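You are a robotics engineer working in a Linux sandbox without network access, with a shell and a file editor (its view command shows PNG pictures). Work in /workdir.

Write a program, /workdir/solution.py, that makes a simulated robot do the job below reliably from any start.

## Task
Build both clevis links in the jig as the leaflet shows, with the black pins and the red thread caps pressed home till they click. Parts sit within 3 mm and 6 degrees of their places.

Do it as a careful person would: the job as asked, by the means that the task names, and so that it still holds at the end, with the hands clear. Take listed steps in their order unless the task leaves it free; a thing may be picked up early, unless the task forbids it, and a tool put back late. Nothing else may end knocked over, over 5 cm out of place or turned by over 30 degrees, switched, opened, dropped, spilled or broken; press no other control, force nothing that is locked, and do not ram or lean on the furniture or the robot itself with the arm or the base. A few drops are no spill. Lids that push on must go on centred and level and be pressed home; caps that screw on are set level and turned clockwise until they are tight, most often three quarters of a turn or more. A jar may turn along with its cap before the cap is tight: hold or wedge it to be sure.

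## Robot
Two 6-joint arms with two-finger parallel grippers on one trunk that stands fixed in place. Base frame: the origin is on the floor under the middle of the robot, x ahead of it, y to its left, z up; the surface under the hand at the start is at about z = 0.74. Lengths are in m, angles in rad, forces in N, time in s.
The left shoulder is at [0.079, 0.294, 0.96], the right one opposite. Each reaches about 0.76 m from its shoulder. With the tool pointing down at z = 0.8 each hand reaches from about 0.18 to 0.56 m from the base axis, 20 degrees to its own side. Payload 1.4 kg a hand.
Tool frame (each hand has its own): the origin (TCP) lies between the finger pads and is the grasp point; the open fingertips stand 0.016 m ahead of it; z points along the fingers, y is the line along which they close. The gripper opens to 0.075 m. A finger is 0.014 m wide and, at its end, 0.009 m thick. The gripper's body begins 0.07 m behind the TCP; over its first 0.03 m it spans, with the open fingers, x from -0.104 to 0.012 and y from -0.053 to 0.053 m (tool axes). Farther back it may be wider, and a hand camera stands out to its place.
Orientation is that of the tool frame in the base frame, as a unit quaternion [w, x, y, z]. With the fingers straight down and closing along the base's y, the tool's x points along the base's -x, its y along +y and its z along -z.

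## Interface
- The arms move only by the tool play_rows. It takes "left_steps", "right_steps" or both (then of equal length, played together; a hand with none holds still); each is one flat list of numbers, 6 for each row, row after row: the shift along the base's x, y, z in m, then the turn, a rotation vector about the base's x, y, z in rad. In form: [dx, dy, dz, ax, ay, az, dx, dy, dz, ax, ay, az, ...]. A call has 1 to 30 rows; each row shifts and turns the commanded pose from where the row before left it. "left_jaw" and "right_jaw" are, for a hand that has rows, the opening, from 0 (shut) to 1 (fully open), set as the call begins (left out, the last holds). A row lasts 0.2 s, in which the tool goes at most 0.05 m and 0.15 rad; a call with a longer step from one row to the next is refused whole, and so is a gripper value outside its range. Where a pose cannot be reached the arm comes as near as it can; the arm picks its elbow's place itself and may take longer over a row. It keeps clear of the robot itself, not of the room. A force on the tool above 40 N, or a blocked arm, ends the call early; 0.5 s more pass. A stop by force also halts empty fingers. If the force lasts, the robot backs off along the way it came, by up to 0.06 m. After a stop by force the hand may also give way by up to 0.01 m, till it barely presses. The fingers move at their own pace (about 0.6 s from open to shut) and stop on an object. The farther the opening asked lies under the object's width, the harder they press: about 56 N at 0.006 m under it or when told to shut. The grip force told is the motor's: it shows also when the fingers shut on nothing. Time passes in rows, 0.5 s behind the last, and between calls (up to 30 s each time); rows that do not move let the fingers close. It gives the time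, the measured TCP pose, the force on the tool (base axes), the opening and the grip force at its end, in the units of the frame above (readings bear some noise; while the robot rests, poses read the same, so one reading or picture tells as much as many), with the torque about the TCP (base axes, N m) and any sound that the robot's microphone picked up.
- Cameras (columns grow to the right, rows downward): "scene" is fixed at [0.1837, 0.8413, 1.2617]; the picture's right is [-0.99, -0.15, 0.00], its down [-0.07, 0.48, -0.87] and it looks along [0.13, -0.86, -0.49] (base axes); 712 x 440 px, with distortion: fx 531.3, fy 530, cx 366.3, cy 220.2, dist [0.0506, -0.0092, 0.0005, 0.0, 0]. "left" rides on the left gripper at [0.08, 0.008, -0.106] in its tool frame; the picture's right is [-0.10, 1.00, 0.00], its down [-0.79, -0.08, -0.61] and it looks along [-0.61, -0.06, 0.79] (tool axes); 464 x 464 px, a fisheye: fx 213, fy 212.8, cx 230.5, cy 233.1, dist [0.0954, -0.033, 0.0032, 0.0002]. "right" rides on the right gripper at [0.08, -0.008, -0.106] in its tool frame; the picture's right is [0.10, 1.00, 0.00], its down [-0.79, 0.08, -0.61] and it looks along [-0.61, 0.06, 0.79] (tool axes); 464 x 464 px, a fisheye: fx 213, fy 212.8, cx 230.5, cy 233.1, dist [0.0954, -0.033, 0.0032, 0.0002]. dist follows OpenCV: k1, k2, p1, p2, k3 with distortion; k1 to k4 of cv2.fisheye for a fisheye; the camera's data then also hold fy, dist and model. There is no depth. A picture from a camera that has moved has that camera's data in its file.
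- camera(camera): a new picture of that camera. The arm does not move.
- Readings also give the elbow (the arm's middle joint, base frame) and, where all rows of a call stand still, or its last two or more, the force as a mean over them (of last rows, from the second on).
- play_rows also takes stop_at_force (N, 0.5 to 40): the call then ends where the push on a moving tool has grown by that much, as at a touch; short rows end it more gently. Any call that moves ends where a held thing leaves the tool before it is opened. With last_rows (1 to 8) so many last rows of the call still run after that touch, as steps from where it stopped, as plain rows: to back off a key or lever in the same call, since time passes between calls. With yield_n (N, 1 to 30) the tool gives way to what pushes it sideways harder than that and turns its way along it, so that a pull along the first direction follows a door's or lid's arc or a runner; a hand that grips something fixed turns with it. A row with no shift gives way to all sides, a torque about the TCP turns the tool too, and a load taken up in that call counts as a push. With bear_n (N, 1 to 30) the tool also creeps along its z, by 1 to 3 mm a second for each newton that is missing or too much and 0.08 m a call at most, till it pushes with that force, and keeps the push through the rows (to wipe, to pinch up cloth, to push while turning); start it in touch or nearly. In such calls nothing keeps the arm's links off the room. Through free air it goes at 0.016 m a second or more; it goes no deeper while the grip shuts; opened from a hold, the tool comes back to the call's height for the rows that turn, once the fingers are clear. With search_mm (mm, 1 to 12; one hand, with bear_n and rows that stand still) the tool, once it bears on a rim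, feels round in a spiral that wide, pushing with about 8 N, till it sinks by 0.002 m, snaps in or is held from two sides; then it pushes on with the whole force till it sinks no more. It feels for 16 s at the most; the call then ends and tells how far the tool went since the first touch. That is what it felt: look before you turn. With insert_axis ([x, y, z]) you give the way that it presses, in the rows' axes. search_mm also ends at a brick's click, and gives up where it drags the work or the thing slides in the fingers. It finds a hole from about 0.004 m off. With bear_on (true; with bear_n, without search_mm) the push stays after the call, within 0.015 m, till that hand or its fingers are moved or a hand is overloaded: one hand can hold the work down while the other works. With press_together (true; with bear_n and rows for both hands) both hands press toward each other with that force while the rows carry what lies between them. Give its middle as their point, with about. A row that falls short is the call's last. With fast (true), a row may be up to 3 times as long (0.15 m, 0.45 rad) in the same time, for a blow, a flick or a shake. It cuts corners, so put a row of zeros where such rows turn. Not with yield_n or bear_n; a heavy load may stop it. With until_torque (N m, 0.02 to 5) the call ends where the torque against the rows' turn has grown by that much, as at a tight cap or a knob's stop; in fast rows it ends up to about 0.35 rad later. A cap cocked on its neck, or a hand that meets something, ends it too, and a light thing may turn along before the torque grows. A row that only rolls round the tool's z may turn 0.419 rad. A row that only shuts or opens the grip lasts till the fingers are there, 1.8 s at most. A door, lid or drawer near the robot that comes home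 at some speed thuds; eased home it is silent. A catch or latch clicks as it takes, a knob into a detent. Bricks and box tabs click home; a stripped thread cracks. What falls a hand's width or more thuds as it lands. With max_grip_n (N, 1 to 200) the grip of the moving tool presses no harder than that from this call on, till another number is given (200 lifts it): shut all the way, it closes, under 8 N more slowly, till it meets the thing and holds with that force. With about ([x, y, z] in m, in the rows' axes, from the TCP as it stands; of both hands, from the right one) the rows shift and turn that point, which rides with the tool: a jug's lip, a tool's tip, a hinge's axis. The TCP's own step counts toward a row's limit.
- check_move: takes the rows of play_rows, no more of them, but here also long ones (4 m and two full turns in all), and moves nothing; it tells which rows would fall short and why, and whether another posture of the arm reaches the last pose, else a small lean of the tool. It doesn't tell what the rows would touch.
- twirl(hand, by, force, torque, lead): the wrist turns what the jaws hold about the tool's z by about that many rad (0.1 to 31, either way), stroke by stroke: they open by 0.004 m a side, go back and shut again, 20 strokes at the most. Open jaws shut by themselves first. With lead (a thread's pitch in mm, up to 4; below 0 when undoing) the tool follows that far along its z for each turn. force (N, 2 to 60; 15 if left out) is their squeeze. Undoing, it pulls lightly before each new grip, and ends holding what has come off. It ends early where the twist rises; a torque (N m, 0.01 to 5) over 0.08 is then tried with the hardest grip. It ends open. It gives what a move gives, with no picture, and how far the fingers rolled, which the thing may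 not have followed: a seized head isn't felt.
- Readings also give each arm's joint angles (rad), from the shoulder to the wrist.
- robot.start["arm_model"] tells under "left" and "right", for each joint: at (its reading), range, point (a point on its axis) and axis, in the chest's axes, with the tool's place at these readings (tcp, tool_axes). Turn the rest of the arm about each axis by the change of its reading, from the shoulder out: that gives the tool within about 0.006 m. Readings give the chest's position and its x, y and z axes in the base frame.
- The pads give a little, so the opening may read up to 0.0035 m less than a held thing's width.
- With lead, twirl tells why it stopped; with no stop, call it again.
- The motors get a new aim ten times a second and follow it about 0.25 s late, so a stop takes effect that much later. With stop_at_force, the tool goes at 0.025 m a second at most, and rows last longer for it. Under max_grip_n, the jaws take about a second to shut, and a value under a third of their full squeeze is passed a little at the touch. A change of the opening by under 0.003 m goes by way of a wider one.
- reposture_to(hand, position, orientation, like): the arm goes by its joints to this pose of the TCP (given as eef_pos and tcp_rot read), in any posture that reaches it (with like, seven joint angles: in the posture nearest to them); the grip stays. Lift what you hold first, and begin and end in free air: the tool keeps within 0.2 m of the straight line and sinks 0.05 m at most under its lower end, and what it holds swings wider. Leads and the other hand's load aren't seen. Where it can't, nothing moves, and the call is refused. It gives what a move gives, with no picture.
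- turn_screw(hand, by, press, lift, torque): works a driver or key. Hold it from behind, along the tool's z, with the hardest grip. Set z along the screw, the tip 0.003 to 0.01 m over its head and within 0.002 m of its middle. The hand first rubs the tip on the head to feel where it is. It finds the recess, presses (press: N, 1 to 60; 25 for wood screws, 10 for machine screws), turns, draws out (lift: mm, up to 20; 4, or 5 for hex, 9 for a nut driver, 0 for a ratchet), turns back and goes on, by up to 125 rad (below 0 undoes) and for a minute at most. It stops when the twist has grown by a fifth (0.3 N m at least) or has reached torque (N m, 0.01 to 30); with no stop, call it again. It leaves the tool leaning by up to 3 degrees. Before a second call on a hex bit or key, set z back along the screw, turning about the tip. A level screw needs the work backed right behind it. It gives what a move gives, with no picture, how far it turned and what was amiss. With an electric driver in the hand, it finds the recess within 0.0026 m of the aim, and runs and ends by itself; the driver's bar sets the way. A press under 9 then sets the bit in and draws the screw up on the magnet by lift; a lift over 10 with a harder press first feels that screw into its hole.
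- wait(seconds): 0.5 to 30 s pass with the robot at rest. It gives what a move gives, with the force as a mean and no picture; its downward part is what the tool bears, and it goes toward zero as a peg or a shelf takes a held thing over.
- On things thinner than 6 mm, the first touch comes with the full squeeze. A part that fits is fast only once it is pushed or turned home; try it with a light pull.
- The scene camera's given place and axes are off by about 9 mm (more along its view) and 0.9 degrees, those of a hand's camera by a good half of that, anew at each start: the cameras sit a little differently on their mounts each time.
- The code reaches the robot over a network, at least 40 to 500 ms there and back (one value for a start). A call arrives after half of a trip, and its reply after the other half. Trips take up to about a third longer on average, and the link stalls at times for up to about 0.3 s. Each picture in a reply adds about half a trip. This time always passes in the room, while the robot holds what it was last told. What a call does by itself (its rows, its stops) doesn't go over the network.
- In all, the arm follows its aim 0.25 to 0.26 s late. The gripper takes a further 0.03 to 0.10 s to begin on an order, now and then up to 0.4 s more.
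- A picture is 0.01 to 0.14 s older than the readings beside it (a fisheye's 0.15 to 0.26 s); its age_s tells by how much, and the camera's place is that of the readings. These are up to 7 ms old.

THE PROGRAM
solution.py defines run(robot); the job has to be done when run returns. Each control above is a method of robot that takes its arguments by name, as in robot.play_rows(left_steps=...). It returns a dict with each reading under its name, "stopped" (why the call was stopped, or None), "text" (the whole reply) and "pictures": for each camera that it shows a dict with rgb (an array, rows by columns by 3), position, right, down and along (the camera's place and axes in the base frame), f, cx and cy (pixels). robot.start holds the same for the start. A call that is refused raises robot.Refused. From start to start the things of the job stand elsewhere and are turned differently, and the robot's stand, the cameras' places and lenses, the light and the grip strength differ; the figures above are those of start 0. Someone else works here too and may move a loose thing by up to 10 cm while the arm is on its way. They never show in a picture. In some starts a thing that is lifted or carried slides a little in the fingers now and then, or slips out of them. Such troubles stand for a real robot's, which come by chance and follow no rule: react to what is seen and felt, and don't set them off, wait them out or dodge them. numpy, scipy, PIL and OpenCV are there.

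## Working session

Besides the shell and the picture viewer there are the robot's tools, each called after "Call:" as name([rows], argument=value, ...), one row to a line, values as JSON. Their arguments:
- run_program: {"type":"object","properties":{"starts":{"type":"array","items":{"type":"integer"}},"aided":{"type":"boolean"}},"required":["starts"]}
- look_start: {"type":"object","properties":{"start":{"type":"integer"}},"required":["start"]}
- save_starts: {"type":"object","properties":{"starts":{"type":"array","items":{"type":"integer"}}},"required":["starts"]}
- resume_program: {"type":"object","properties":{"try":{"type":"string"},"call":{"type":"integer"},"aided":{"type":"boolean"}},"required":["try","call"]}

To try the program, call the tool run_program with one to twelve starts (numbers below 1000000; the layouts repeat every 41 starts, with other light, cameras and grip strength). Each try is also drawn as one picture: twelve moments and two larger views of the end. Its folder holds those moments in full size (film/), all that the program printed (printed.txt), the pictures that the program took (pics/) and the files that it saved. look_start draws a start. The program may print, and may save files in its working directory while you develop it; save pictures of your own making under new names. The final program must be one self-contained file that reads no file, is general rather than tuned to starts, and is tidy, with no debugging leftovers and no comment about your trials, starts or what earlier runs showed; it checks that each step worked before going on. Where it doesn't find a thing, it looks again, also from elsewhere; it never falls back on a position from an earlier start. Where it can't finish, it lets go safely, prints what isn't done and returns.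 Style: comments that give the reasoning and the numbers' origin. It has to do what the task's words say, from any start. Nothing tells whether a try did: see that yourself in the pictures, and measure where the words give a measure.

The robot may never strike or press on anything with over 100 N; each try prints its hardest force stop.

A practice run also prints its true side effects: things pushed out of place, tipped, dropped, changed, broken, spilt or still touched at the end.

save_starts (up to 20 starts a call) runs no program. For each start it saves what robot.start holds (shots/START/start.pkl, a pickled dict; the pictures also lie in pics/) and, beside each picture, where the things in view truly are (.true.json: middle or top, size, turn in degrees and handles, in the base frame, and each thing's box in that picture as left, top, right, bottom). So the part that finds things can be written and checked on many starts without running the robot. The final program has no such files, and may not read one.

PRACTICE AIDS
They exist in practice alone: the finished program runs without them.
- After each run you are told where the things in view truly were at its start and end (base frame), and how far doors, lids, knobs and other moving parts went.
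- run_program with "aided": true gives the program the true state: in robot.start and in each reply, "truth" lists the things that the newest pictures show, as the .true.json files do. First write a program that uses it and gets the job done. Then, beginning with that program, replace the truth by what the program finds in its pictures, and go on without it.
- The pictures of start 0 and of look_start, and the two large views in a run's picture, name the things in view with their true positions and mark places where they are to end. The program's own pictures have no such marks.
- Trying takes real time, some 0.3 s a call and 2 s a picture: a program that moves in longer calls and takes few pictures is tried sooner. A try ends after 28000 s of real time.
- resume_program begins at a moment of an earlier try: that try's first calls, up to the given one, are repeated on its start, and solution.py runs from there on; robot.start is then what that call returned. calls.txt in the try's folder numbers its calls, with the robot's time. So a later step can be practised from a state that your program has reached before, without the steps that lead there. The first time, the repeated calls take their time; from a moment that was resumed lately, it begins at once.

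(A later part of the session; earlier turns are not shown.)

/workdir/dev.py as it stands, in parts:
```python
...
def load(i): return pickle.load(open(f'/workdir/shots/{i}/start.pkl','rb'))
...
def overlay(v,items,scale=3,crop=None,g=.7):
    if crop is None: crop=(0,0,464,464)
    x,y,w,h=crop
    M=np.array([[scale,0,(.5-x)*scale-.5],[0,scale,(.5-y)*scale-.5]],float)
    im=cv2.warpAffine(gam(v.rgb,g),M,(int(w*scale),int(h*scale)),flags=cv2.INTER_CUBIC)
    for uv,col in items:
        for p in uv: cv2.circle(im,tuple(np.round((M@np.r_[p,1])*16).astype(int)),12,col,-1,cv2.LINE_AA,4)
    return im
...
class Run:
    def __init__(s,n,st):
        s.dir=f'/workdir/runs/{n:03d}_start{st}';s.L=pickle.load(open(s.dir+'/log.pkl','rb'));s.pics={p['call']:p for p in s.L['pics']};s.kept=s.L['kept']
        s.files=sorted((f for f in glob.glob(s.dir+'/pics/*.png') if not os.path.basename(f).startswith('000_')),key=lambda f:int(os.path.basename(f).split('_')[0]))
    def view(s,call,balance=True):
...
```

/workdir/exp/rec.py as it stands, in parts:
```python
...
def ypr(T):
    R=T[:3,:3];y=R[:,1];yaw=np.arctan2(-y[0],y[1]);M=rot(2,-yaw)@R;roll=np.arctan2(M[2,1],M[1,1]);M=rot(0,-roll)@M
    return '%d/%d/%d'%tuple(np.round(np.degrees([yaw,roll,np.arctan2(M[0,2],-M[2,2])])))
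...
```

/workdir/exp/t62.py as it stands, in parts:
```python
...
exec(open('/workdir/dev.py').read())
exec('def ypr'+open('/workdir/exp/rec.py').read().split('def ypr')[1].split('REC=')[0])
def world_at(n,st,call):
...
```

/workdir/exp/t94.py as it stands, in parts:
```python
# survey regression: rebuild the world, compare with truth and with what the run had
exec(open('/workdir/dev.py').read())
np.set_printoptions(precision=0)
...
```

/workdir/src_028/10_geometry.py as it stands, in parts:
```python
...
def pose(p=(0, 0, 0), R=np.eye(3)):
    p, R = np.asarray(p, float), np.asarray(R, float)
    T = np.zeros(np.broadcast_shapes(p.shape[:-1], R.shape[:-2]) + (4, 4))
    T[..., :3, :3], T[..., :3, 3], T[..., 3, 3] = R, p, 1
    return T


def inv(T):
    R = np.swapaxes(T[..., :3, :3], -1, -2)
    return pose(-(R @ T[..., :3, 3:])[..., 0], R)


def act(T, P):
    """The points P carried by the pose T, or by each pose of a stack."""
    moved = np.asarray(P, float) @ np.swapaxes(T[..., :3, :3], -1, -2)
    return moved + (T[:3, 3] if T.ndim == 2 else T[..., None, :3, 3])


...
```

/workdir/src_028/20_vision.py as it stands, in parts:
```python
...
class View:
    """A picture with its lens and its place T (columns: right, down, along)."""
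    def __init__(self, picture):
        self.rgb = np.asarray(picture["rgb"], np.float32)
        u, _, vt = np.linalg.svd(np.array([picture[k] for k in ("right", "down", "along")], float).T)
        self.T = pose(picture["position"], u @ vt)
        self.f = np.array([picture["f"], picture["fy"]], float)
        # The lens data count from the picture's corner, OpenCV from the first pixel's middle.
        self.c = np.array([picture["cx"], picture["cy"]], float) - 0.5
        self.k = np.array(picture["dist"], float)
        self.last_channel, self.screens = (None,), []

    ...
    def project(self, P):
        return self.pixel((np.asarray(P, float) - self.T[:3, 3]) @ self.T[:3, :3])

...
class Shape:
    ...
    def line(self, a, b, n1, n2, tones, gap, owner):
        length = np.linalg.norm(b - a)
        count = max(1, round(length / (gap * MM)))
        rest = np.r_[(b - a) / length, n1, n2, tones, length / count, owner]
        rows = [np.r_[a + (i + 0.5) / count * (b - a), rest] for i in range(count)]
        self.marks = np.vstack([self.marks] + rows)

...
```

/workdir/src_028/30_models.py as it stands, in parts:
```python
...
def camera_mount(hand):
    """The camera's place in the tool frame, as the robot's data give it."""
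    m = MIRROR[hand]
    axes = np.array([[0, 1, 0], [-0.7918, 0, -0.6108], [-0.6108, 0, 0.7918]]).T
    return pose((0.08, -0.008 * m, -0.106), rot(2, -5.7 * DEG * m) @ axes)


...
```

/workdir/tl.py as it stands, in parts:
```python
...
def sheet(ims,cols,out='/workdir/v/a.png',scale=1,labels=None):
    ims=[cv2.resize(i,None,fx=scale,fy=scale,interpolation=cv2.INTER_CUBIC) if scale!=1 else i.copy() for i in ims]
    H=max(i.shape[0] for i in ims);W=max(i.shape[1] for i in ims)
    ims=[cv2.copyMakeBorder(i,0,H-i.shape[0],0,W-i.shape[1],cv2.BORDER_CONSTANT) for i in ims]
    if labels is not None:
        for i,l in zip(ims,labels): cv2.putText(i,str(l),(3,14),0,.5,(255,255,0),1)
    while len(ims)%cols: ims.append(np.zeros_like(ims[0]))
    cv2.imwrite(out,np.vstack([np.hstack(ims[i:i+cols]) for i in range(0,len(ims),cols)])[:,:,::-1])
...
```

Call:
run_program(starts=[200,201,202,203,204,205,206,207,208,209,210,211], aided=false)

```text
start 200: the program ran to its end; ended at 1193 s after 668 calls; force stops 0; side effects: none; picture: runs/028_start200/film.png
truly, at the start (base frame, m): blue link bar middle [0.481, 0.139, 0.745], turned 108.0 degrees; bronze bush middle [0.483, -0.332, 0.745], turned 156.0 degrees; steel clevis fork middle [0.231, 0.314, 0.752], turned 77.0 degrees; bronze bush middle [0.424, -0.346, 0.745], turned -7.0 degrees; steel clevis fork middle [0.337, 0.245, 0.752], turned 87.0 degrees; green link bar middle [0.395, 0.383, 0.745], turned 140.0 degrees; bronze bush middle [0.589, -0.143, 0.745], turned 32.0 degrees; steel clevis fork middle [0.406, 0.241, 0.752], turned 72.0 degrees; bronze bush middle [0.445, -0.063, 0.745], turned 27.0 degrees; steel clevis fork middle [0.522, 0.29, 0.752], turned 118.0 degrees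; black lock pin middle [0.489, -0.044, 0.761], turned -114.0 degrees; red thread cap middle [0.437, -0.13, 0.754], turned -90.0 degrees; black lock pin middle [0.274, -0.265, 0.761], turned 152.0 degrees; red thread cap middle [0.437, -0.17, 0.754], turned -90.0 degrees; black lock pin middle [0.562, -0.045, 0.761], turned -164.0 degrees; red thread cap middle [0.437, -0.21, 0.754], turned -90.0 degrees
truly, at the end (base frame, m): blue link bar middle [0.335, 0.05, 0.763], turned 90.0 degrees; steel clevis fork middle [0.255, -0.021, 0.764], turned -90.0 degrees; bronze bush middle [0.255, 0.002, 0.764], turned 16.0 degrees; steel clevis fork middle [0.335, 0.132, 0.764], turned 93.0 degrees; green link bar middle [0.255, 0.05, 0.763], turned 90.0 degrees; steel clevis fork middle [0.335, -0.033, 0.764], turned -89.0 degrees; bronze bush middle [0.335, -0.01, 0.764], turned 18.0 degrees; steel clevis fork middle [0.255, 0.121, 0.764], turned 83.0 degrees; black lock pin middle [0.255, 0.002, 0.768], turned 156.0 degrees; red thread cap middle [0.334, 0.16, 0.764], turned -179.0 degrees; black lock pin middle [0.335, -0.01, 0.768], turned 102.0 degrees; red thread cap middle [0.255, 0.149, 0.764], turned 180.0 degrees; black lock pin middle [0.335, 0.11, 0.768], turned -74.0 degrees; red thread cap middle [0.255, -0.049, 0.764], turned -1.0 degrees; black lock pin middle [0.255, 0.098, 0.768], turned 170.0 degrees; red thread cap middle [0.335, -0.061, 0.764], turned 1.0 degrees

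start 201: the program ran to its end; ended at 1185 s after 665 calls; force stops 0; side effects: none; picture: runs/028_start201/film.png
truly, at the start (base frame, m): blue link bar middle [0.604, 0.013, 0.745], turned -85.0 degrees; bronze bush middle [0.339, -0.305, 0.745], turned 78.0 degrees; steel clevis fork middle [0.3, 0.177, 0.752], turned 109.0 degrees; bronze bush middle [0.385, -0.298, 0.745], turned -122.0 degrees; steel clevis fork middle [0.374, 0.194, 0.752], turned 74.0 degrees; green link bar middle [0.501, -0.033, 0.745], turned -163.0 degrees; bronze bush middle [0.67, -0.301, 0.745], turned -176.0 degrees; steel clevis fork middle [0.51, 0.084, 0.752], turned 124.0 degrees; bronze bush middle [0.246, -0.11, 0.745], turned -8.0 degrees; steel clevis fork middle [0.484, 0.187, 0.752], turned 107.0 degrees; black lock pin middle [0.455, -0.118, 0.761], turned 12.0 degrees; red thread cap middle [0.488, -0.227, 0.754], turned -94.0 degrees; black lock pin middle [0.38, -0.234, 0.761], turned 1.0 degrees; red thread cap middle [0.485, -0.267, 0.754], turned -94.0 degrees; black lock pin middle [0.622, -0.146, 0.761], turned 140.0 degrees; red thread cap middle [0.483, -0.307, 0.754], turned -94.0 degrees
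truly, at the end (base frame, m): blue link bar middle [0.385, -0.05, 0.763], turned -90.0 degrees; bronze bush middle [0.305, -0.098, 0.764], turned 126.0 degrees; steel clevis fork middle [0.385, -0.133, 0.764], turned -91.0 degrees; bronze bush middle [0.305, -0.003, 0.764], turned -28.0 degrees; steel clevis fork middle [0.305, -0.121, 0.764], turned -90.0 degrees; green link bar middle [0.305, -0.05, 0.763], turned -90.0 degrees; bronze bush middle [0.385, -0.11, 0.764], turned 90.0 degrees; steel clevis fork middle [0.385, 0.032, 0.764], turned 91.0 degrees; bronze bush middle [0.385, 0.009, 0.764], turned -162.0 degrees; steel clevis fork middle [0.305, 0.02, 0.764], turned 91.0 degrees; black lock pin middle [0.305, -0.098, 0.768], turned -77.0 degrees; red thread cap middle [0.384, -0.161, 0.764], turned -1.0 degrees; black lock pin middle [0.305, -0.002, 0.768], turned 93.0 degrees; red thread cap middle [0.304, 0.049, 0.764], turned -179.0 degrees; black lock pin middle [0.385, 0.01, 0.768], turned -61.0 degrees; red thread cap middle [0.305, -0.149, 0.764], turned 0.0 degrees

start 202: the program ran to its end; ended at 7352 s after 3589 calls; force stops 0; side effects: none; picture: runs/028_start202/film.png
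truly, at the start (base frame, m): blue link bar middle [0.44, 0.105, 0.745], turned 168.0 degrees; bronze bush middle [0.328, -0.211, 0.745], turned 34.0 degrees; steel clevis fork middle [0.18, 0.294, 0.752], turned 101.0 degrees; bronze bush middle [0.326, -0.317, 0.745], turned 170.0 degrees; steel clevis fork middle [0.262, 0.263, 0.752], turned 90.0 degrees; green link bar middle [0.498, 0.281, 0.745], turned -114.0 degrees; bronze bush middle [0.399, 0.18, 0.745], turned -69.0 degrees; steel clevis fork middle [0.359, 0.264, 0.752], turned 102.0 degrees; bronze bush middle [0.431, 0.002, 0.745], turned 144.0 degrees; steel clevis fork middle [0.42, 0.291, 0.752], turned 84.0 degrees; black lock pin middle [0.536, -0.131, 0.761], turned 31.0 degrees; red thread cap middle [0.397, -0.126, 0.754], turned -93.0 degrees; black lock pin middle [0.24, -0.231, 0.761], turned 98.0 degrees; red thread cap middle [0.395, -0.165, 0.754], turned -93.0 degrees; black lock pin middle [0.187, -0.329, 0.761], turned 168.0 degrees; red thread cap middle [0.393, -0.205, 0.754], turned -93.0 degrees
truly, at the end (base frame, m): blue link bar middle [0.285, 0.05, 0.763], turned 90.0 degrees; steel clevis fork middle [0.205, 0.121, 0.764], turned 91.0 degrees; bronze bush middle [0.285, 0.111, 0.764], turned -90.0 degrees; steel clevis fork middle [0.286, -0.032, 0.764], turned -91.0 degrees; green link bar middle [0.205, 0.05, 0.763], turned 90.0 degrees; steel clevis fork middle [0.285, 0.134, 0.764], turned 88.0 degrees; steel clevis fork middle [0.205, -0.021, 0.764], turned -81.0 degrees; black lock pin middle [0.285, -0.009, 0.768], turned 136.0 degrees; red thread cap middle [0.204, 0.149, 0.764], turned -178.0 degrees; black lock pin middle [0.205, 0.098, 0.768], turned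 118.0 degrees; red thread cap middle [0.395, -0.165, 0.754], turned -93.0 degrees; black lock pin middle [0.205, 0.002, 0.768], turned 129.0 degrees; red thread cap middle [0.393, -0.205, 0.754], turned -93.0 degrees; black lock pin middle [0.27, 0.205, 0.748], turned 75.0 degrees; red thread cap middle [0.206, -0.049, 0.764], turned 1.0 degrees; wooden pin board middle [0.422, -0.187, 0.755], turned -93.0 degrees
Not done: a lock pin of the blue link is not in its place.
Not done: a lock pin of the blue link is not in its place.
Not done: a thread cap of the blue link is not in its place.
Not done: a thread cap of the blue link is not in its place.

start 203: the program ran to its end; ended at 1218 s after 638 calls; force stops 0; side effects: none; picture: runs/028_start203/film.png
truly, at the start (base frame, m): blue link bar middle [0.604, 0.222, 0.745], turned -87.0 degrees; bronze bush middle [0.541, -0.387, 0.745], turned -13.0 degrees; steel clevis fork middle [0.292, 0.322, 0.752], turned 127.0 degrees; bronze bush middle [0.443, -0.03, 0.745], turned 148.0 degrees; steel clevis fork middle [0.382, 0.273, 0.752], turned 119.0 degrees; green link bar middle [0.504, 0.18, 0.745], turned -44.0 degrees; bronze bush middle [0.597, -0.085, 0.745], turned -166.0 degrees; steel clevis fork middle [0.446, 0.314, 0.752], turned 77.0 degrees; bronze bush middle [0.259, -0.225, 0.745], turned 162.0 degrees; steel clevis fork middle [0.514, 0.29, 0.752], turned 83.0 degrees; black lock pin middle [0.544, -0.075, 0.761], turned 48.0 degrees; red thread cap middle [0.469, -0.148, 0.754], turned -98.0 degrees; black lock pin middle [0.324, -0.384, 0.761], turned 86.0 degrees; red thread cap middle [0.463, -0.188, 0.754], turned -98.0 degrees; black lock pin middle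 [0.508, 0.041, 0.761], turned 26.0 degrees; red thread cap middle [0.457, -0.228, 0.754], turned -98.0 degrees
truly, at the end (base frame, m): blue link bar middle [0.385, 0.05, 0.763], turned -90.0 degrees; steel clevis fork middle [0.385, 0.132, 0.764], turned 90.0 degrees; steel clevis fork middle [0.305, 0.12, 0.764], turned 91.0 degrees; green link bar middle [0.305, 0.05, 0.763], turned -90.0 degrees; steel clevis fork middle [0.306, -0.021, 0.764], turned -86.0 degrees; steel clevis fork middle [0.385, -0.033, 0.764], turned -91.0 degrees; black lock pin middle [0.385, -0.01, 0.768], turned 68.0 degrees; red thread cap middle [0.385, 0.161, 0.764], turned -180.0 degrees; black lock pin middle [0.305, 0.002, 0.768], turned -2.0 degrees; red thread cap middle [0.304, 0.149, 0.764], turned -179.0 degrees; black lock pin middle [0.385, 0.11, 0.768], turned 117.0 degrees; red thread cap middle [0.306, -0.05, 0.764], turned 1.0 degrees; black lock pin middle [0.305, 0.098, 0.768], turned -165.0 degrees; red thread cap middle [0.384, -0.061, 0.764], turned -1.0 degrees; wooden pin board middle [0.488, -0.211, 0.755], turned -99.0 degrees

start 204: the program ran to its end; ended at 1609 s after 775 calls; force stops 0; side effects: none; picture: runs/028_start204/film.png
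truly, at the start (base frame, m): blue link bar middle [0.506, 0.019, 0.745], turned -82.0 degrees; bronze bush middle [0.515, -0.113, 0.745], turned 150.0 degrees; steel clevis fork middle [0.354, 0.284, 0.752], turned 56.0 degrees; bronze bush middle [0.383, -0.198, 0.745], turned -123.0 degrees; steel clevis fork middle [0.428, 0.206, 0.752], turned 108.0 degrees; green link bar middle [0.607, 0.077, 0.745], turned 139.0 degrees; bronze bush middle [0.57, -0.124, 0.745], turned 171.0 degrees; steel clevis fork middle [0.508, 0.149, 0.752], turned 74.0 degrees; bronze bush middle [0.394, -0.148, 0.745], turned -41.0 degrees; steel clevis fork middle [0.565, 0.232, 0.752], turned 99.0 degrees; black lock pin middle [0.451, -0.145, 0.761], turned -143.0 degrees; red thread cap middle [0.53, -0.191, 0.754], turned -89.0 degrees; black lock pin middle [0.552, -0.373, 0.761], turned 138.0 degrees; red thread cap middle [0.531, -0.231, 0.754], turned -89.0 degrees; black lock pin middle [0.323, -0.144, 0.761], turned 81.0 degrees; red thread cap middle [0.531, -0.271, 0.754], turned -89.0 degrees
truly, at the end (base frame, m): blue link bar middle [0.435, 0.0, 0.763], turned -90.0 degrees; bronze bush middle [0.355, -0.048, 0.764], turned 170.0 degrees; steel clevis fork middle [0.355, -0.071, 0.764], turned -90.0 degrees; steel clevis fork middle [0.435, 0.082, 0.764], turned 92.0 degrees; green link bar middle [0.355, 0.0, 0.763], turned 90.0 degrees; steel clevis fork middle [0.435, -0.083, 0.764], turned -91.0 degrees; steel clevis fork middle [0.355, 0.07, 0.764], turned 90.0 degrees; black lock pin middle [0.355, -0.048, 0.768], turned 157.0 degrees; red thread cap middle [0.355, -0.099, 0.764], turned 0.0 degrees; black lock pin middle [0.435, 0.06, 0.768], turned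 176.0 degrees; red thread cap middle [0.355, 0.098, 0.764], turned -180.0 degrees; black lock pin middle [0.355, 0.048, 0.768], turned -136.0 degrees; red thread cap middle [0.434, -0.111, 0.764], turned -1.0 degrees; black lock pin middle [0.435, -0.06, 0.768], turned -27.0 degrees; red thread cap middle [0.435, 0.11, 0.764], turned 180.0 degrees; wooden pin board middle [0.559, -0.25, 0.755], turned -89.0 degrees

start 205: the program ran to its end; ended at 6245 s after 2948 calls; force stops 7, the hardest at 40 N; side effects: none; picture: runs/028_start205/film.png
truly, at the start (base frame, m): blue link bar middle [0.372, 0.054, 0.745], turned 81.0 degrees; bronze bush middle [0.304, -0.301, 0.745], turned 137.0 degrees; steel clevis fork middle [0.191, 0.321, 0.752], turned 68.0 degrees; bronze bush middle [0.187, -0.113, 0.745], turned -112.0 degrees; steel clevis fork middle [0.246, 0.347, 0.752], turned 87.0 degrees; green link bar middle [0.433, 0.268, 0.745], turned -134.0 degrees; bronze bush middle [0.505, 0.005, 0.745], turned 39.0 degrees; steel clevis fork middle [0.319, 0.361, 0.752], turned 128.0 degrees; bronze bush middle [0.266, -0.254, 0.745], turned 100.0 degrees; steel clevis fork middle [0.52, 0.208, 0.752], turned 98.0 degrees; black lock pin middle [0.317, -0.229, 0.761], turned 64.0 degrees; red thread cap middle [0.422, -0.078, 0.754], turned -86.0 degrees; black lock pin middle [0.473, 0.057, 0.761], turned -113.0 degrees; red thread cap middle [0.425, -0.118, 0.754], turned -86.0 degrees; black lock pin middle [0.591, -0.053, 0.748], turned 142.0 degrees; red thread cap middle [0.427, -0.158, 0.754], turned -86.0 degrees
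truly, at the end (base frame, m): blue link bar middle [0.285, 0.1, 0.763], turned 90.0 degrees; bronze bush middle [0.285, 0.04, 0.764], turned 54.0 degrees; steel clevis fork middle [0.205, 0.171, 0.764], turned 90.0 degrees; steel clevis fork middle [0.285, 0.017, 0.764], turned -91.0 degrees; green link bar middle [0.205, 0.1, 0.763], turned 90.0 degrees; steel clevis fork middle [0.285, 0.183, 0.764], turned 90.0 degrees; steel clevis fork middle [0.205, 0.029, 0.764], turned -91.0 degrees; black lock pin middle [0.285, 0.16, 0.767], turned -3.0 degrees; red thread cap middle [0.205, 0.199, 0.764], turned -180.0 degrees; black lock pin middle [0.205, 0.052, 0.768], turned -13.0 degrees; red thread cap middle [0.452, -0.112, 0.754], turned -78.0 degrees; black lock pin middle [0.205, 0.148, 0.768], turned 128.0 degrees; red thread cap middle [0.395, -0.143, 0.748], turned -109.0 degrees; black lock pin middle [0.322, 0.007, 0.755], turned -77.0 degrees; red thread cap middle [0.204, 0.001, 0.764], turned -1.0 degrees
Not done: a lock pin of the blue link is not in its place.
Not done: a lock pin of the blue link is not in its place.
Not done: a thread cap of the blue link is not in its place.
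Not done: a thread cap of the blue link is not in its place.

start 206: the program ran to its end; ended at 1277 s after 721 calls; force stops 0; side effects: none; picture: runs/028_start206/film.png
truly, at the start (base frame, m): blue link bar middle [0.475, 0.024, 0.745], turned -85.0 degrees; bronze bush middle [0.612, -0.25, 0.745], turned -166.0 degrees; steel clevis fork middle [0.299, 0.286, 0.752], turned 72.0 degrees; bronze bush middle [0.525, -0.101, 0.745], turned -157.0 degrees; steel clevis fork middle [0.356, 0.288, 0.752], turned 93.0 degrees; green link bar middle [0.579, 0.103, 0.745], turned -93.0 degrees; bronze bush middle [0.618, -0.351, 0.745], turned -81.0 degrees; steel clevis fork middle [0.344, 0.196, 0.752], turned 72.0 degrees; bronze bush middle [0.359, -0.189, 0.745], turned 129.0 degrees; steel clevis fork middle [0.451, 0.301, 0.752], turned 66.0 degrees; black lock pin middle [0.563, -0.037, 0.761], turned -90.0 degrees; red thread cap middle [0.484, -0.228, 0.754], turned -83.0 degrees; black lock pin middle [0.482, 0.136, 0.761], turned 117.0 degrees; red thread cap middle [0.49, -0.268, 0.754], turned -83.0 degrees; black lock pin middle [0.609, -0.112, 0.761], turned -37.0 degrees; red thread cap middle [0.495, -0.308, 0.754], turned -83.0 degrees
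truly, at the end (base frame, m): blue link bar middle [0.385, 0.0, 0.763], turned -90.0 degrees; bronze bush middle [0.385, 0.059, 0.764], turned -75.0 degrees; steel clevis fork middle [0.305, -0.071, 0.764], turned -83.0 degrees; steel clevis fork middle [0.385, 0.082, 0.764], turned 90.0 degrees; green link bar middle [0.305, 0.0, 0.763], turned -90.0 degrees; bronze bush middle [0.385, -0.06, 0.764], turned -126.0 degrees; steel clevis fork middle [0.305, 0.071, 0.764], turned 90.0 degrees; bronze bush middle [0.305, 0.047, 0.764], turned -141.0 degrees; steel clevis fork middle [0.386, -0.083, 0.764], turned -89.0 degrees; black lock pin middle [0.385, -0.06, 0.768], turned -169.0 degrees; red thread cap middle [0.305, 0.099, 0.764], turned 180.0 degrees; black lock pin middle [0.305, -0.048, 0.768], turned 26.0 degrees; red thread cap middle [0.385, 0.111, 0.764], turned 180.0 degrees; black lock pin middle [0.385, 0.06, 0.768], turned 124.0 degrees; red thread cap middle [0.306, -0.099, 0.764], turned 1.0 degrees; black lock pin middle [0.305, 0.048, 0.768], turned 133.0 degrees

start 207: the program ran to its end; ended at 1717 s after 812 calls; force stops 0; side effects: none; picture: runs/028_start207/film.png
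truly, at the start (base frame, m): blue link bar middle [0.528, 0.045, 0.745], turned -174.0 degrees; bronze bush middle [0.292, -0.278, 0.745], turned -74.0 degrees; steel clevis fork middle [0.283, 0.37, 0.752], turned 127.0 degrees; bronze bush middle [0.379, -0.148, 0.745], turned -114.0 degrees; steel clevis fork middle [0.364, 0.351, 0.752], turned 110.0 degrees; green link bar middle [0.515, 0.199, 0.745], turned 14.0 degrees; bronze bush middle [0.548, -0.296, 0.745], turned -159.0 degrees; steel clevis fork middle [0.462, 0.282, 0.752], turned 106.0 degrees; bronze bush middle [0.408, -0.238, 0.745], turned -17.0 degrees; steel clevis fork middle [0.57, 0.33, 0.752], turned 69.0 degrees; black lock pin middle [0.421, -0.012, 0.761], turned -46.0 degrees; red thread cap middle [0.487, -0.08, 0.754], turned -90.0 degrees; black lock pin middle [0.346, -0.276, 0.761], turned -128.0 degrees; red thread cap middle [0.487, -0.12, 0.754], turned -90.0 degrees; black lock pin middle [0.386, 0.039, 0.761], turned -38.0 degrees; red thread cap middle [0.487, -0.16, 0.754], turned -90.0 degrees
truly, at the end (base frame, m): blue link bar middle [0.385, 0.1, 0.763], turned 90.0 degrees; steel clevis fork middle [0.385, 0.182, 0.764], turned 90.0 degrees; steel clevis fork middle [0.305, 0.029, 0.764], turned -90.0 degrees; green link bar middle [0.305, 0.1, 0.763], turned -90.0 degrees; steel clevis fork middle [0.305, 0.17, 0.764], turned 89.0 degrees; steel clevis fork middle [0.385, 0.017, 0.764], turned -90.0 degrees; black lock pin middle [0.385, 0.16, 0.768], turned 5.0 degrees; red thread cap middle [0.306, 0.198, 0.764], turned 179.0 degrees; black lock pin middle [0.385, 0.04, 0.768], turned 140.0 degrees; red thread cap middle [0.385, 0.21, 0.764], turned 179.0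 degrees; black lock pin middle [0.305, 0.052, 0.768], turned 102.0 degrees; red thread cap middle [0.385, -0.012, 0.764], turned 0.0 degrees; black lock pin middle [0.305, 0.148, 0.768], turned -107.0 degrees; red thread cap middle [0.305, 0.001, 0.764], turned 0.0 degrees; wooden pin board middle [0.515, -0.14, 0.755], turned -90.0 degrees

start 208: the program ran to its end; ended at 1303 s after 676 calls; force stops 0; side effects: none; picture: runs/028_start208/film.png
truly, at the start (base frame, m): blue link bar middle [0.537, 0.057, 0.745], turned -58.0 degrees; bronze bush middle [0.439, -0.2, 0.745], turned 27.0 degrees; steel clevis fork middle [0.332, 0.321, 0.752], turned 69.0 degrees; bronze bush middle [0.646, -0.042, 0.745], turned 75.0 degrees; steel clevis fork middle [0.402, 0.312, 0.752], turned 109.0 degrees; green link bar middle [0.636, 0.068, 0.745], turned -90.0 degrees; bronze bush middle [0.435, -0.15, 0.745], turned -61.0 degrees; steel clevis fork middle [0.464, 0.301, 0.752], turned 105.0 degrees; bronze bush middle [0.349, -0.205, 0.745], turned -5.0 degrees; steel clevis fork middle [0.592, 0.235, 0.752], turned 89.0 degrees; black lock pin middle [0.555, -0.065, 0.761], turned -19.0 degrees; red thread cap middle [0.5, -0.13, 0.754], turned -91.0 degrees; black lock pin middle [0.757, -0.221, 0.761], turned 70.0 degrees; red thread cap middle [0.499, -0.17, 0.754], turned -91.0 degrees; black lock pin middle [0.427, -0.3, 0.761], turned 176.0 degrees; red thread cap middle [0.498, -0.21, 0.754], turned -91.0 degrees
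truly, at the end (base frame, m): blue link bar middle [0.435, 0.05, 0.763], turned -90.0 degrees; steel clevis fork middle [0.435, -0.033, 0.764], turned -89.0 degrees; steel clevis fork middle [0.355, 0.12, 0.764], turned 91.0 degrees; green link bar middle [0.355, 0.05, 0.763], turned -90.0 degrees; steel clevis fork middle [0.355, -0.021, 0.764], turned -83.0 degrees; steel clevis fork middle [0.436, 0.133, 0.764], turned 90.0 degrees; black lock pin middle [0.435, -0.01, 0.768], turned -38.0 degrees; red thread cap middle [0.356, -0.049, 0.764], turned 1.0 degrees; black lock pin middle [0.435, 0.11, 0.768], turned -62.0 degrees; red thread cap middle [0.436, -0.062, 0.764], turned 1.0 degrees; black lock pin middle [0.355, 0.002, 0.768], turned 85.0 degrees; red thread cap middle [0.354, 0.148, 0.764], turned -178.0 degrees; black lock pin middle [0.355, 0.098, 0.768], turned -163.0 degrees; red thread cap middle [0.436, 0.161, 0.764], turned 180.0 degrees; wooden pin board middle [0.526, -0.191, 0.755], turned -91.0 degrees

start 209: the program ran to its end; ended at 1516 s after 770 calls; force stops 0; side effects: none; picture: runs/028_start209/film.png
truly, at the start (base frame, m): blue link bar middle [0.553, 0.014, 0.745], turned 89.0 degrees; bronze bush middle [0.506, -0.006, 0.745], turned -47.0 degrees; steel clevis fork middle [0.316, 0.271, 0.752], turned 83.0 degrees; bronze bush middle [0.731, -0.31, 0.745], turned 47.0 degrees; steel clevis fork middle [0.435, 0.273, 0.752], turned 111.0 degrees; green link bar middle [0.563, 0.171, 0.745], turned 178.0 degrees; bronze bush middle [0.323, -0.172, 0.745], turned 65.0 degrees; steel clevis fork middle [0.492, 0.245, 0.752], turned 86.0 degrees; bronze bush middle [0.292, -0.125, 0.745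], turned 28.0 degrees; steel clevis fork middle [0.589, 0.279, 0.752], turned 48.0 degrees; black lock pin middle [0.664, 0.249, 0.761], turned 101.0 degrees; red thread cap middle [0.504, -0.125, 0.754], turned -80.0 degrees; black lock pin middle [0.613, 0.128, 0.761], turned 39.0 degrees; red thread cap middle [0.512, -0.164, 0.754], turned -80.0 degrees; black lock pin middle [0.629, -0.02, 0.761], turned -141.0 degrees; red thread cap middle [0.519, -0.203, 0.754], turned -80.0 degrees
truly, at the end (base frame, m): blue link bar middle [0.435, 0.05, 0.763], turned 90.0 degrees; steel clevis fork middle [0.356, -0.022, 0.764], turned -98.0 degrees; steel clevis fork middle [0.355, 0.121, 0.764], turned 91.0 degrees; green link bar middle [0.355, 0.05, 0.763], turned 90.0 degrees; steel clevis fork middle [0.436, 0.133, 0.764], turned 90.0 degrees; steel clevis fork middle [0.435, -0.033, 0.764], turned -91.0 degrees; black lock pin middle [0.355, 0.002, 0.768], turned 11.0 degrees; red thread cap middle [0.434, -0.061, 0.764], turned -1.0 degrees; black lock pin middle [0.435, -0.01, 0.768], turned 28.0 degrees; red thread cap middle [0.356, -0.05, 0.764], turned 1.0 degrees; black lock pin middle [0.435, 0.11, 0.768], turned 158.0 degrees; red thread cap middle [0.354, 0.149, 0.764], turned -179.0 degrees; black lock pin middle [0.355, 0.098, 0.768], turned 126.0 degrees; red thread cap middle [0.436, 0.161, 0.764], turned 179.0 degrees; green plug middle [0.377, 0.59, 0.747], turned -90.0 degrees

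start 210: the program ran to its end; ended at 1411 s after 770 calls; force stops 0; side effects: none; picture: runs/028_start210/film.png
truly, at the start (base frame, m): blue link bar middle [0.531, 0.017, 0.745], turned -90.0 degrees; bronze bush middle [0.484, -0.19, 0.745], turned -5.0 degrees; steel clevis fork middle [0.355, 0.228, 0.752], turned 117.0 degrees; bronze bush middle [0.586, -0.088, 0.745], turned -99.0 degrees; steel clevis fork middle [0.427, 0.233, 0.752], turned 79.0 degrees; green link bar middle [0.639, 0.095, 0.745], turned 118.0 degrees; bronze bush middle [0.66, -0.159, 0.745], turned -60.0 degrees; steel clevis fork middle [0.499, 0.22, 0.752], turned 99.0 degrees; bronze bush middle [0.352, -0.266, 0.745], turned 159.0 degrees; steel clevis fork middle [0.56, 0.225, 0.752], turned 89.0 degrees; black lock pin middle [0.747, -0.29, 0.761], turned -112.0 degrees; red thread cap middle [0.542, -0.167, 0.754], turned -92.0 degrees; black lock pin middle [0.473, -0.035, 0.761], turned -153.0 degrees; red thread cap middle [0.54, -0.207, 0.754], turned -92.0 degrees; black lock pin middle [0.558, -0.354, 0.761], turned -50.0 degrees; red thread cap middle [0.539, -0.247, 0.754], turned -92.0 degrees
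truly, at the end (base frame, m): blue link bar middle [0.435, 0.0, 0.763], turned -90.0 degrees; steel clevis fork middle [0.355, 0.071, 0.764], turned 90.0 degrees; steel clevis fork middle [0.435, 0.082, 0.764], turned 89.0 degrees; green link bar middle [0.355, 0.0, 0.763], turned 90.0 degrees; steel clevis fork middle [0.435, -0.083, 0.764], turned -90.0 degrees; steel clevis fork middle [0.355, -0.071, 0.764], turned -90.0 degrees; black lock pin middle [0.435, 0.06, 0.768], turned 118.0 degrees; red thread cap middle [0.435, -0.112, 0.764], turned 0.0 degrees; black lock pin middle [0.355, 0.048, 0.768], turned 66.0 degrees; red thread cap middle [0.355, 0.099, 0.764], turned -180.0 degrees; black lock pin middle [0.435, -0.06, 0.768], turned -39.0 degrees; red thread cap middle [0.355, -0.1, 0.764], turned 0.0 degrees; black lock pin middle [0.355, -0.048, 0.768], turned 165.0 degrees; red thread cap middle [0.436, 0.111, 0.764], turned 179.0 degrees

start 211: the program ran to its end; ended at 1246 s after 707 calls; force stops 0; side effects: none; picture: runs/028_start211/film.png
truly, at the start (base frame, m): blue link bar middle [0.505, 0.111, 0.745], turned -88.0 degrees; bronze bush middle [0.658, -0.103, 0.745], turned -83.0 degrees; steel clevis fork middle [0.349, 0.362, 0.752], turned 122.0 degrees; bronze bush middle [0.471, -0.099, 0.745], turned 40.0 degrees; steel clevis fork middle [0.42, 0.309, 0.752], turned 80.0 degrees; green link bar middle [0.584, 0.209, 0.745], turned -72.0 degrees; bronze bush middle [0.482, -0.301, 0.745], turned 180.0 degrees; steel clevis fork middle [0.495, 0.253, 0.752], turned 102.0 degrees; bronze bush middle [0.636, -0.28, 0.745], turned 34.0 degrees; steel clevis fork middle [0.535, 0.362, 0.752],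 turned 117.0 degrees; black lock pin middle [0.655, -0.153, 0.761], turned 89.0 degrees; red thread cap middle [0.537, -0.08, 0.754], turned -90.0 degrees; black lock pin middle [0.423, -0.107, 0.761], turned 98.0 degrees; red thread cap middle [0.537, -0.12, 0.754], turned -90.0 degrees; black lock pin middle [0.384, -0.09, 0.761], turned 153.0 degrees; red thread cap middle [0.537, -0.16, 0.754], turned -90.0 degrees
truly, at the end (base frame, m): blue link bar middle [0.435, 0.1, 0.763], turned -90.0 degrees; steel clevis fork middle [0.355, 0.17, 0.764], turned 90.0 degrees; steel clevis fork middle [0.434, 0.017, 0.764], turned -90.0 degrees; green link bar middle [0.355, 0.1, 0.763], turned 90.0 degrees; steel clevis fork middle [0.355, 0.029, 0.764], turned -84.0 degrees; steel clevis fork middle [0.435, 0.182, 0.764], turned 90.0 degrees; black lock pin middle [0.435, 0.16, 0.768], turned 120.0 degrees; red thread cap middle [0.435, 0.211, 0.764], turned -179.0 degrees; black lock pin middle [0.354, 0.052, 0.768], turned 69.0 degrees; red thread cap middle [0.434, -0.011, 0.764], turned -1.0 degrees; black lock pin middle [0.435, 0.04, 0.768], turned 162.0 degrees; red thread cap middle [0.355, 0.199, 0.764], turned -180.0 degrees; black lock pin middle [0.355, 0.148, 0.768], turned 35.0 degrees; red thread cap middle [0.356, 0.001, 0.764], turned 2.0 degrees
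```

```bash
cd /workdir; ls runs/028_start202 | head; ls runs/028_start202/pics | wc -l; head -c 600 runs/028_start202/calls.txt; echo; sed -n 480,484p runs/028_start202/calls.txt | cut -c1-300; ls runs/028_start202/pics | sed -n 1,12p; for s in 200 202 205; do grep -n -i "snap\|pop\|stopped\|thud" runs/028_start$s/calls.txt | cut -c1-80 | head -20; done; tail -n 3 /tmp/m1 /tmp/m2 | cut -c1-200; ls -la --time-style=full-iso runs/028_start*/film.png | cut -c30-
```

```text
calls.txt
film
film.png
pics
printed.txt
solution.py
1494
1 2.3 s play_rows
2 4.7 s play_rows
3 5.0 s camera
4 7.3 s play_rows
5 7.6 s camera
6 11.3 s play_rows
7 11.6 s camera
8 13.7 s play_rows
9 13.9 s camera
10 17.4 s play_rows
11 17.8 s camera
12 20.6 s play_rows
13 20.9 s camera
14 23.3 s play_rows
15 23.6 s camera
16 26.5 s play_rows
17 28.8 s play_rows
18 29.1 s camera
19 31.1 s play_rows
20 31.4 s camera
21 35.1 s play_rows
22 35.4 s camera
23 37.5 s play_rows
24 37.8 s camera
25 41.3 s play_rows
26 41.6 s camera
27 44.5 s play_rows
28 44.8 s camera
29 47.2 s play_rows
30 47.6 s camera
31 80.1 s play_rows
32 83.5 s play_rows
33 83.8 s camera
480 1010.8 s camera
481 1012.5 s play_rows
482 1015.9 s play_rows
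483 1018.9 s play_rows
484 1022.0 s play_rows
000_left.json
000_left.png
000_right.json
000_right.png
000_scene.json
000_scene.png
003_left.json
003_left.png
006_left.json
006_left.png
009_left.json
009_left.png
==> /tmp/m1 <==

==> /tmp/m2 <==
295 1970-01-01 00:00:00.000000000 +0000 runs/028_start200/film.png
266 1970-01-01 00:00:00.000000000 +0000 runs/028_start201/film.png
482 1970-01-01 00:00:00.000000000 +0000 runs/028_start202/film.png
743 1970-01-01 00:00:00.000000000 +0000 runs/028_start203/film.png
096 1970-01-01 00:00:00.000000000 +0000 runs/028_start204/film.png
980 1970-01-01 00:00:00.000000000 +0000 runs/028_start205/film.png
951 1970-01-01 00:00:00.000000000 +0000 runs/028_start206/film.png
553 1970-01-01 00:00:00.000000000 +0000 runs/028_start207/film.png
083 1970-01-01 00:00:00.000000000 +0000 runs/028_start208/film.png
816 1970-01-01 00:00:00.000000000 +0000 runs/028_start209/film.png
242 1970-01-01 00:00:00.000000000 +0000 runs/028_start210/film.png
167 1970-01-01 00:00:00.000000000 +0000 runs/028_start211/film.png
```

View /workdir/runs/028_start202/film.png

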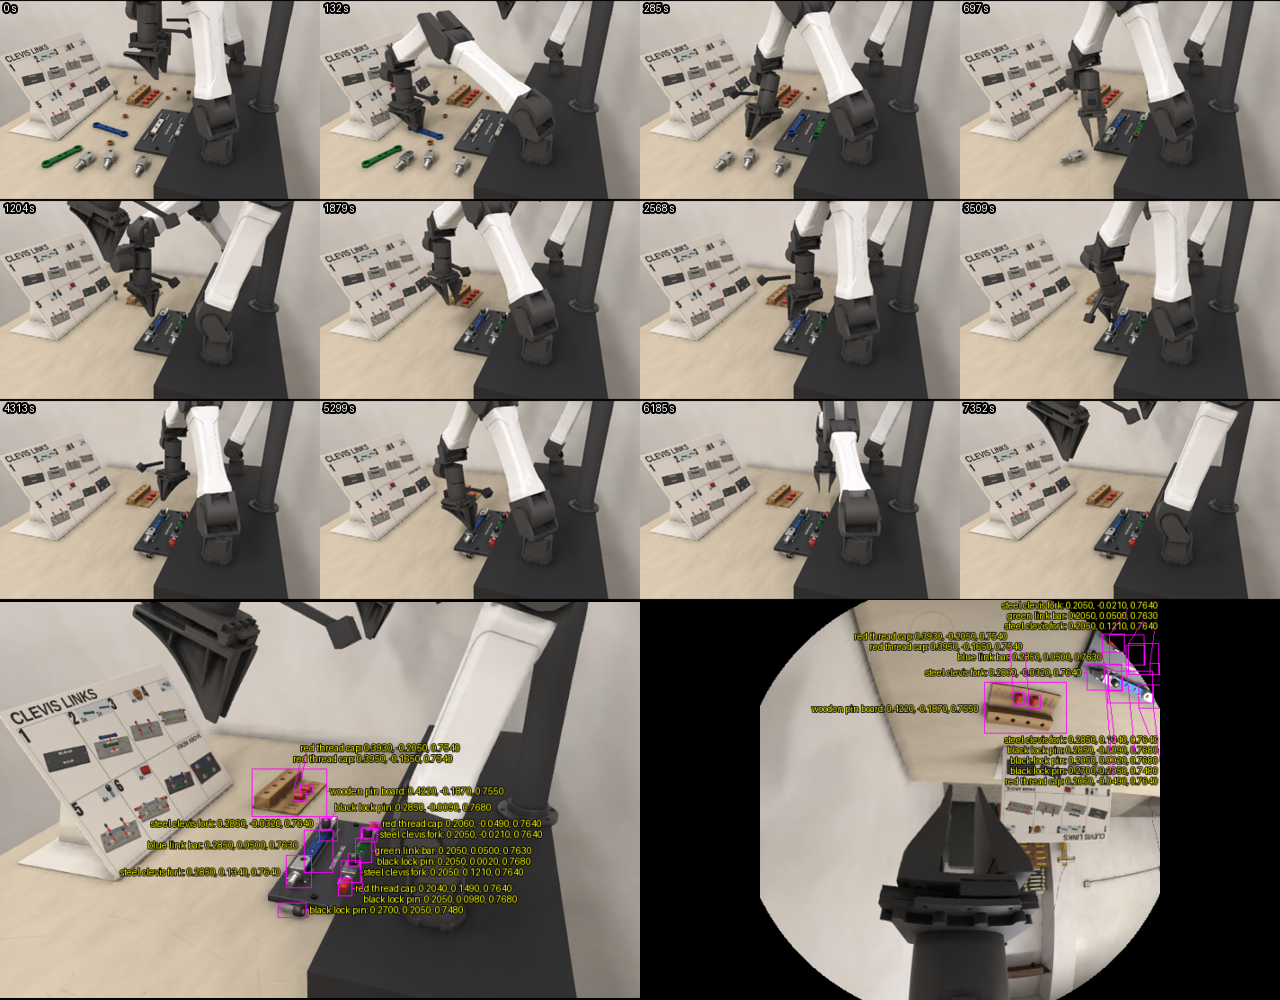

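```bash
cd /workdir && export OMP_NUM_THREADS=1 && cat runs/028_start202/pics/003_left.json | tr -d ' \n' | cut -c1-500; echo; cat > exp/t95.py <<'E'
exec(open('/workdir/dev.py').read())
exec('def ypr'+open('/workdir/exp/rec.py').read().split('def ypr')[1].split('REC=')[0])
def shots(n,st):
    d=f'/workdir/runs/{n:03d}_start{st}';cams=[(int(l.split()[0]),float(l.split()[1])) for l in open(d+'/calls.txt') if 'camera' in l]
    fs=sorted((f for f in glob.glob(d+'/pics/*.png') if not os.path.basename(f).startswith('000_')),key=lambda f:int(os.path.basename(f).split('_')[0]));out=[]
    for (c,t),f in zip(cams,fs):
        j=json.load(open(f[:-4]+'.json'));j=j.get('camera',j) if isinstance(j.get('camera'),dict) else j;h=f.split('_')[-1][:-4]
        T=pose(j['position'],np.array([j[k] for k in('right','down','along')]).T);out.append((c,t,h,f,j,T@inv(camera_mount(h))))
    return out
def crop(s,w=170,size=150,at=None):
    c,t,h,f,j,tool=s;v=View(dict(j,rgb=np.array(Image.open(f).convert('RGB'))));p=v.project(act(tool,(0,0,.022)) if at is None else np.array(at))
    im=overlay(v,[],size/w,(p[0]-w/2,p[1]-w/2,w,w));l='%d %s'%(c,h[0]);cv2.putText(im,l,(2,12),0,.42,(0,0,0),3);cv2.putText(im,l,(2,12),0,.42,(255,255,0),1);return im
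if len(sys.argv)>3:
    S=shots(28,int(sys.argv[1]));last=None;line=''
    for s in S:
        if not int(sys.argv[2])<=s[1]<=int(sys.argv[3]): continue
        p=s[5][:3,3]*1000
        if last is None or np.linalg.norm(p-last)>30: line+='\n%d %.0fs %s %d,%d,%d %s'%(s[0],s[1],s[2][0],*p,ypr(s[5]))
        else: line+='.'
        last=p
    print(' | '.join(line.split('\n')))
E
python3 exp/t95.py 202 850 2500; echo; python3 exp/t95.py 205 900 2300
```

```text
{"position":[0.2388,0.3277,1.0433],"right":[0.092,0.9955,-0.0242],"down":[0.9192,-0.0756,0.3866],"along":[0.3831,-0.058,-0.922],"f":213.0,"cx":230.5,"cy":233.1,"fy":212.8,"dist":[0.0954,-0.033,0.0032,0.0002],"model":"fisheye","age_s":0.199}

 | 404 860s l 378,238,823 0/-1/11 | 406 868s l 460,244,845 -21/-20/22 | 409 873s l 337,268,791 -20/-20/23. | 417 888s l 206,192,783 -90/-20/22..... | 443 938s r 239,-387,800 -54/-1/-18 | 446 944s r 248,-241,816 -54/-1/-19. | 454 959s r 208,124,838 -34/2/-21..... | 477 1000s r 317,-223,804 -4/-1/-29 | 480 1011s r 204,-330,811 -4/-2/-28. | 489 1030s r 210,-9,832 -44/0/-29..... | 512 1072s r 569,-267,826 -19/2/12 | 515 1078s r 528,-330,822 16/0/1. | 525 1101s r 278,135,837 126/-1/2............ | 586 1224s r 413,-82,824 116/-1/2 | 589 1229s r 529,-130,822 116/0/1. | 597 1246s r 281,-12,837 26/3/3........ | 649 1348s l 393,10,830 15/-2/-10 | 652 1352s l 280,-16,830 20/-2/2....... | 702 1452s r 399,-39,833 16/2/2 | 705 1458s r 280,3,832 16/0/1.......... | 762 1598s r 368,29,818 -49/1/-21 | 765 1603s r 288,113,835 -44/0/-10. | 773 1619s r 423,3,807 -44/2/-9 | 780 1630s r 509,-71,841 -4/3/12 | 783 1634s r 412,9,825 -4/2/11. | 790 1648s r 277,136,838 86/2/13........ | 838 1744s l 261,-15,847 -140/1/12 | 841 1748s l 285,109,829 -140/4/12........ | 894 1880s l 371,53,848 -30/-1/2 | 897 1884s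 l 275,109,828 -30/-2/12. | 909 1909s l 417,-4,804 -30/0/12 | 916 1922s l 428,148,808 50/-1/-20 | 919 1927s l 429,10,822 50/-1/-20. | 926 1943s l 277,118,828 -110/-1/-17...... | 969 2023s l 353,32,850 -45/-1/2 | 972 2027s l 274,109,828 -40/-1/12.......... | 1031 2148s l 259,-14,851 -140/1/12 | 1034 2153s l 284,111,830 -140/3/12........ | 1085 2252s l 308,-2,830 -75/-1/-8 | 1088 2257s l 280,107,828 -80/-1/4........ | 1140 2389s l 343,-83,867 -45/-2/12 | 1143 2394s l 271,-3,828 -50/-4/24. | 1153 2414s l 417,1,804 -50/-1/22 | 1160 2424s l 401,59,835 -60/-1/3 | 1163 2429s l 280,106,831 -60/0/3. | 1173 2450s l 279,-31,830 -140/1/2.....

 | 500 905s r 279,54,843 -44/5/2. | 513 931s r 638,-205,873 0/-1/35 | 516 936s r 556,-202,800 4/-4/42. | 524 950s r 276,185,829 -49/5/-43.... | 554 998s r 271,160,809 -29/0/4... | 592 1076s r 404,4,816 22/-1/9 | 595 1080s r 279,54,816 22/-1/7.................. | 676 1217s r 383,-5,834 -28/4/-3 | 679 1222s r 279,59,833 -29/3/4......... | 738 1322s r 384,-6,833 -28/4/-3 | 741 1327s r 280,58,833 -29/3/4.......... | 801 1439s l 356,109,850 46/-2/-1 | 804 1446s l 279,30,831 51/-1/8....... | 859 1543s l 359,109,853 46/-2/-1 | 862 1547s l 280,29,831 51/-1/8......... | 917 1663s l 285,124,903 -90/0/42 | 920 1667s l 282,200,809 -89/0/58 | 925 1677s l 285,169,846 -90/0/59....... | 974 1789s l 376,64,814 -79/0/-8 | 977 1793s l 279,147,827 -79/1/-7. | 987 1813s l 419,-4,804 31/-2/-9 | 994 1822s l 497,96,824 16/-1/0 | 997 1827s l 422,-7,825 1/-2/0. | 1004 1841s l 281,170,832 -140/2/2...... | 1049 1918s l 337,248,851 61/-1/0 | 1052 1922s l 282,152,831 61/-1/8......... | 1107 2021s l 338,249,850 61/-1/0 | 1110 2025s l 281,151,830 61/-2/8......... | 1167 2155s l 354,109,826 -14/-2/11 | 1169 2161s l 500,190,826 -14/-1/12 | 1171 2166s l 500,221,822 -14/-1/11 |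 1173 2172s l 210,340,809 61/0/-19 | 1175 2188s l 527,367,820 -89/2/-20 | 1177 2195s l 465,378,824 -14/0/12 | 1179 2201s l 306,379,825 -15/0/11 | 1181 2214s l 239,424,831 106/-1/0 | 1183 2222s l 531,151,813 -89/2/2 | 1185 2229s l 465,216,824 -14/-1/11 | 1187 2236s l 305,211,825 -29/-1/11 | 1189 2261s l 236,173,829 -104/0/2 | 1191 2285s l 533,171,813 91/-1/-1 | 1193 2292s l 463,62,824 -14/-2/11 | 1195 2300s l 310,35,817 -59/-1/-9
```

```bash
cd /workdir && export OMP_NUM_THREADS=1 && cat > exp/t96.py <<'E'
import sys
a=sys.argv[1:];sys.argv=sys.argv[:1]
exec(open('/workdir/exp/t95.py').read())
S=[s for s in shots(28,int(a[0])) if int(a[1])<=s[0]<=int(a[2])];at=eval(a[3]) if len(a)>3 else None
sheet([crop(s,w=int(a[4]) if len(a)>4 else 130,size=160,at=at) for s in S[::int(a[5]) if len(a)>5 else 1][:48]],8,out='/workdir/v/%s.png'%a[0])
print([(s[0],int(s[1]),*np.round(s[5][:3,3]*1000).astype(int).tolist()) for s in S][:70])
E
python3 exp/t96.py 202 525 650 None 110; python3 exp/t96.py 205 513 680 None 110
```

```text
[(525, 1101, 278, 136, 838), (528, 1104, 279, 137, 832), (531, 1110, 281, 118, 837), (533, 1114, 279, 120, 840), (535, 1119, 280, 121, 843), (537, 1123, 281, 119, 841), (541, 1131, 278, 118, 840), (543, 1135, 279, 116, 834), (545, 1138, 276, 114, 838), (547, 1142, 278, 112, 836), (558, 1164, 285, 120, 846), (571, 1190, 285, 120, 845), (584, 1217, 297, 124, 840), (586, 1223, 413, -82, 824), (589, 1228, 530, -131, 822), (595, 1240, 533, -129, 810), (597, 1246, 282, -13, 837), (600, 1250, 282, -10, 828), (603, 1255, 281, 3, 832), (605, 1259, 280, 3, 833), (609, 1266, 281, 5, 836), (611, 1270, 281, 2, 832), (622, 1289, 280, -2, 844), (633, 1311, 288, -4, 846), (646, 1338, 300, 0, 837), (649, 1347, 394, 10, 830)]
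[(513, 931, 639, -205, 874), (516, 936, 557, -203, 800), (522, 944, 579, -200, 789), (524, 950, 277, 185, 830), (527, 953, 276, 186, 823), (530, 958, 278, 169, 826), (532, 961, 277, 167, 826), (543, 978, 273, 177, 847), (554, 997, 271, 161, 810), (559, 1006, 269, 150, 815), (573, 1036, 270, 154, 808), (587, 1068, 283, 154, 794), (592, 1075, 404, 5, 816), (595, 1079, 279, 55, 817), (607, 1102, 276, 52, 835), (609, 1106, 282, 38, 825), (612, 1108, 281, 39, 824), (615, 1114, 278, 55, 825), (617, 1117, 277, 57, 825), (619, 1120, 277, 57, 826), (621, 1124, 278, 58, 827), (625, 1130, 279, 57, 825), (627, 1134, 279, 55, 827), (629, 1137, 280, 56, 830), (631, 1141, 280, 55, 830), (635, 1147, 280, 55, 832), (637, 1150, 280, 55, 832), (639, 1154, 279, 55, 831), (641, 1157, 279, 55, 831), (652, 1172, 278, 55, 845), (663, 1192, 279, 58, 844), (674, 1213, 292, 61, 834), (676, 1217, 383, -6, 834), (679, 1221, 280, 59, 833)]
```

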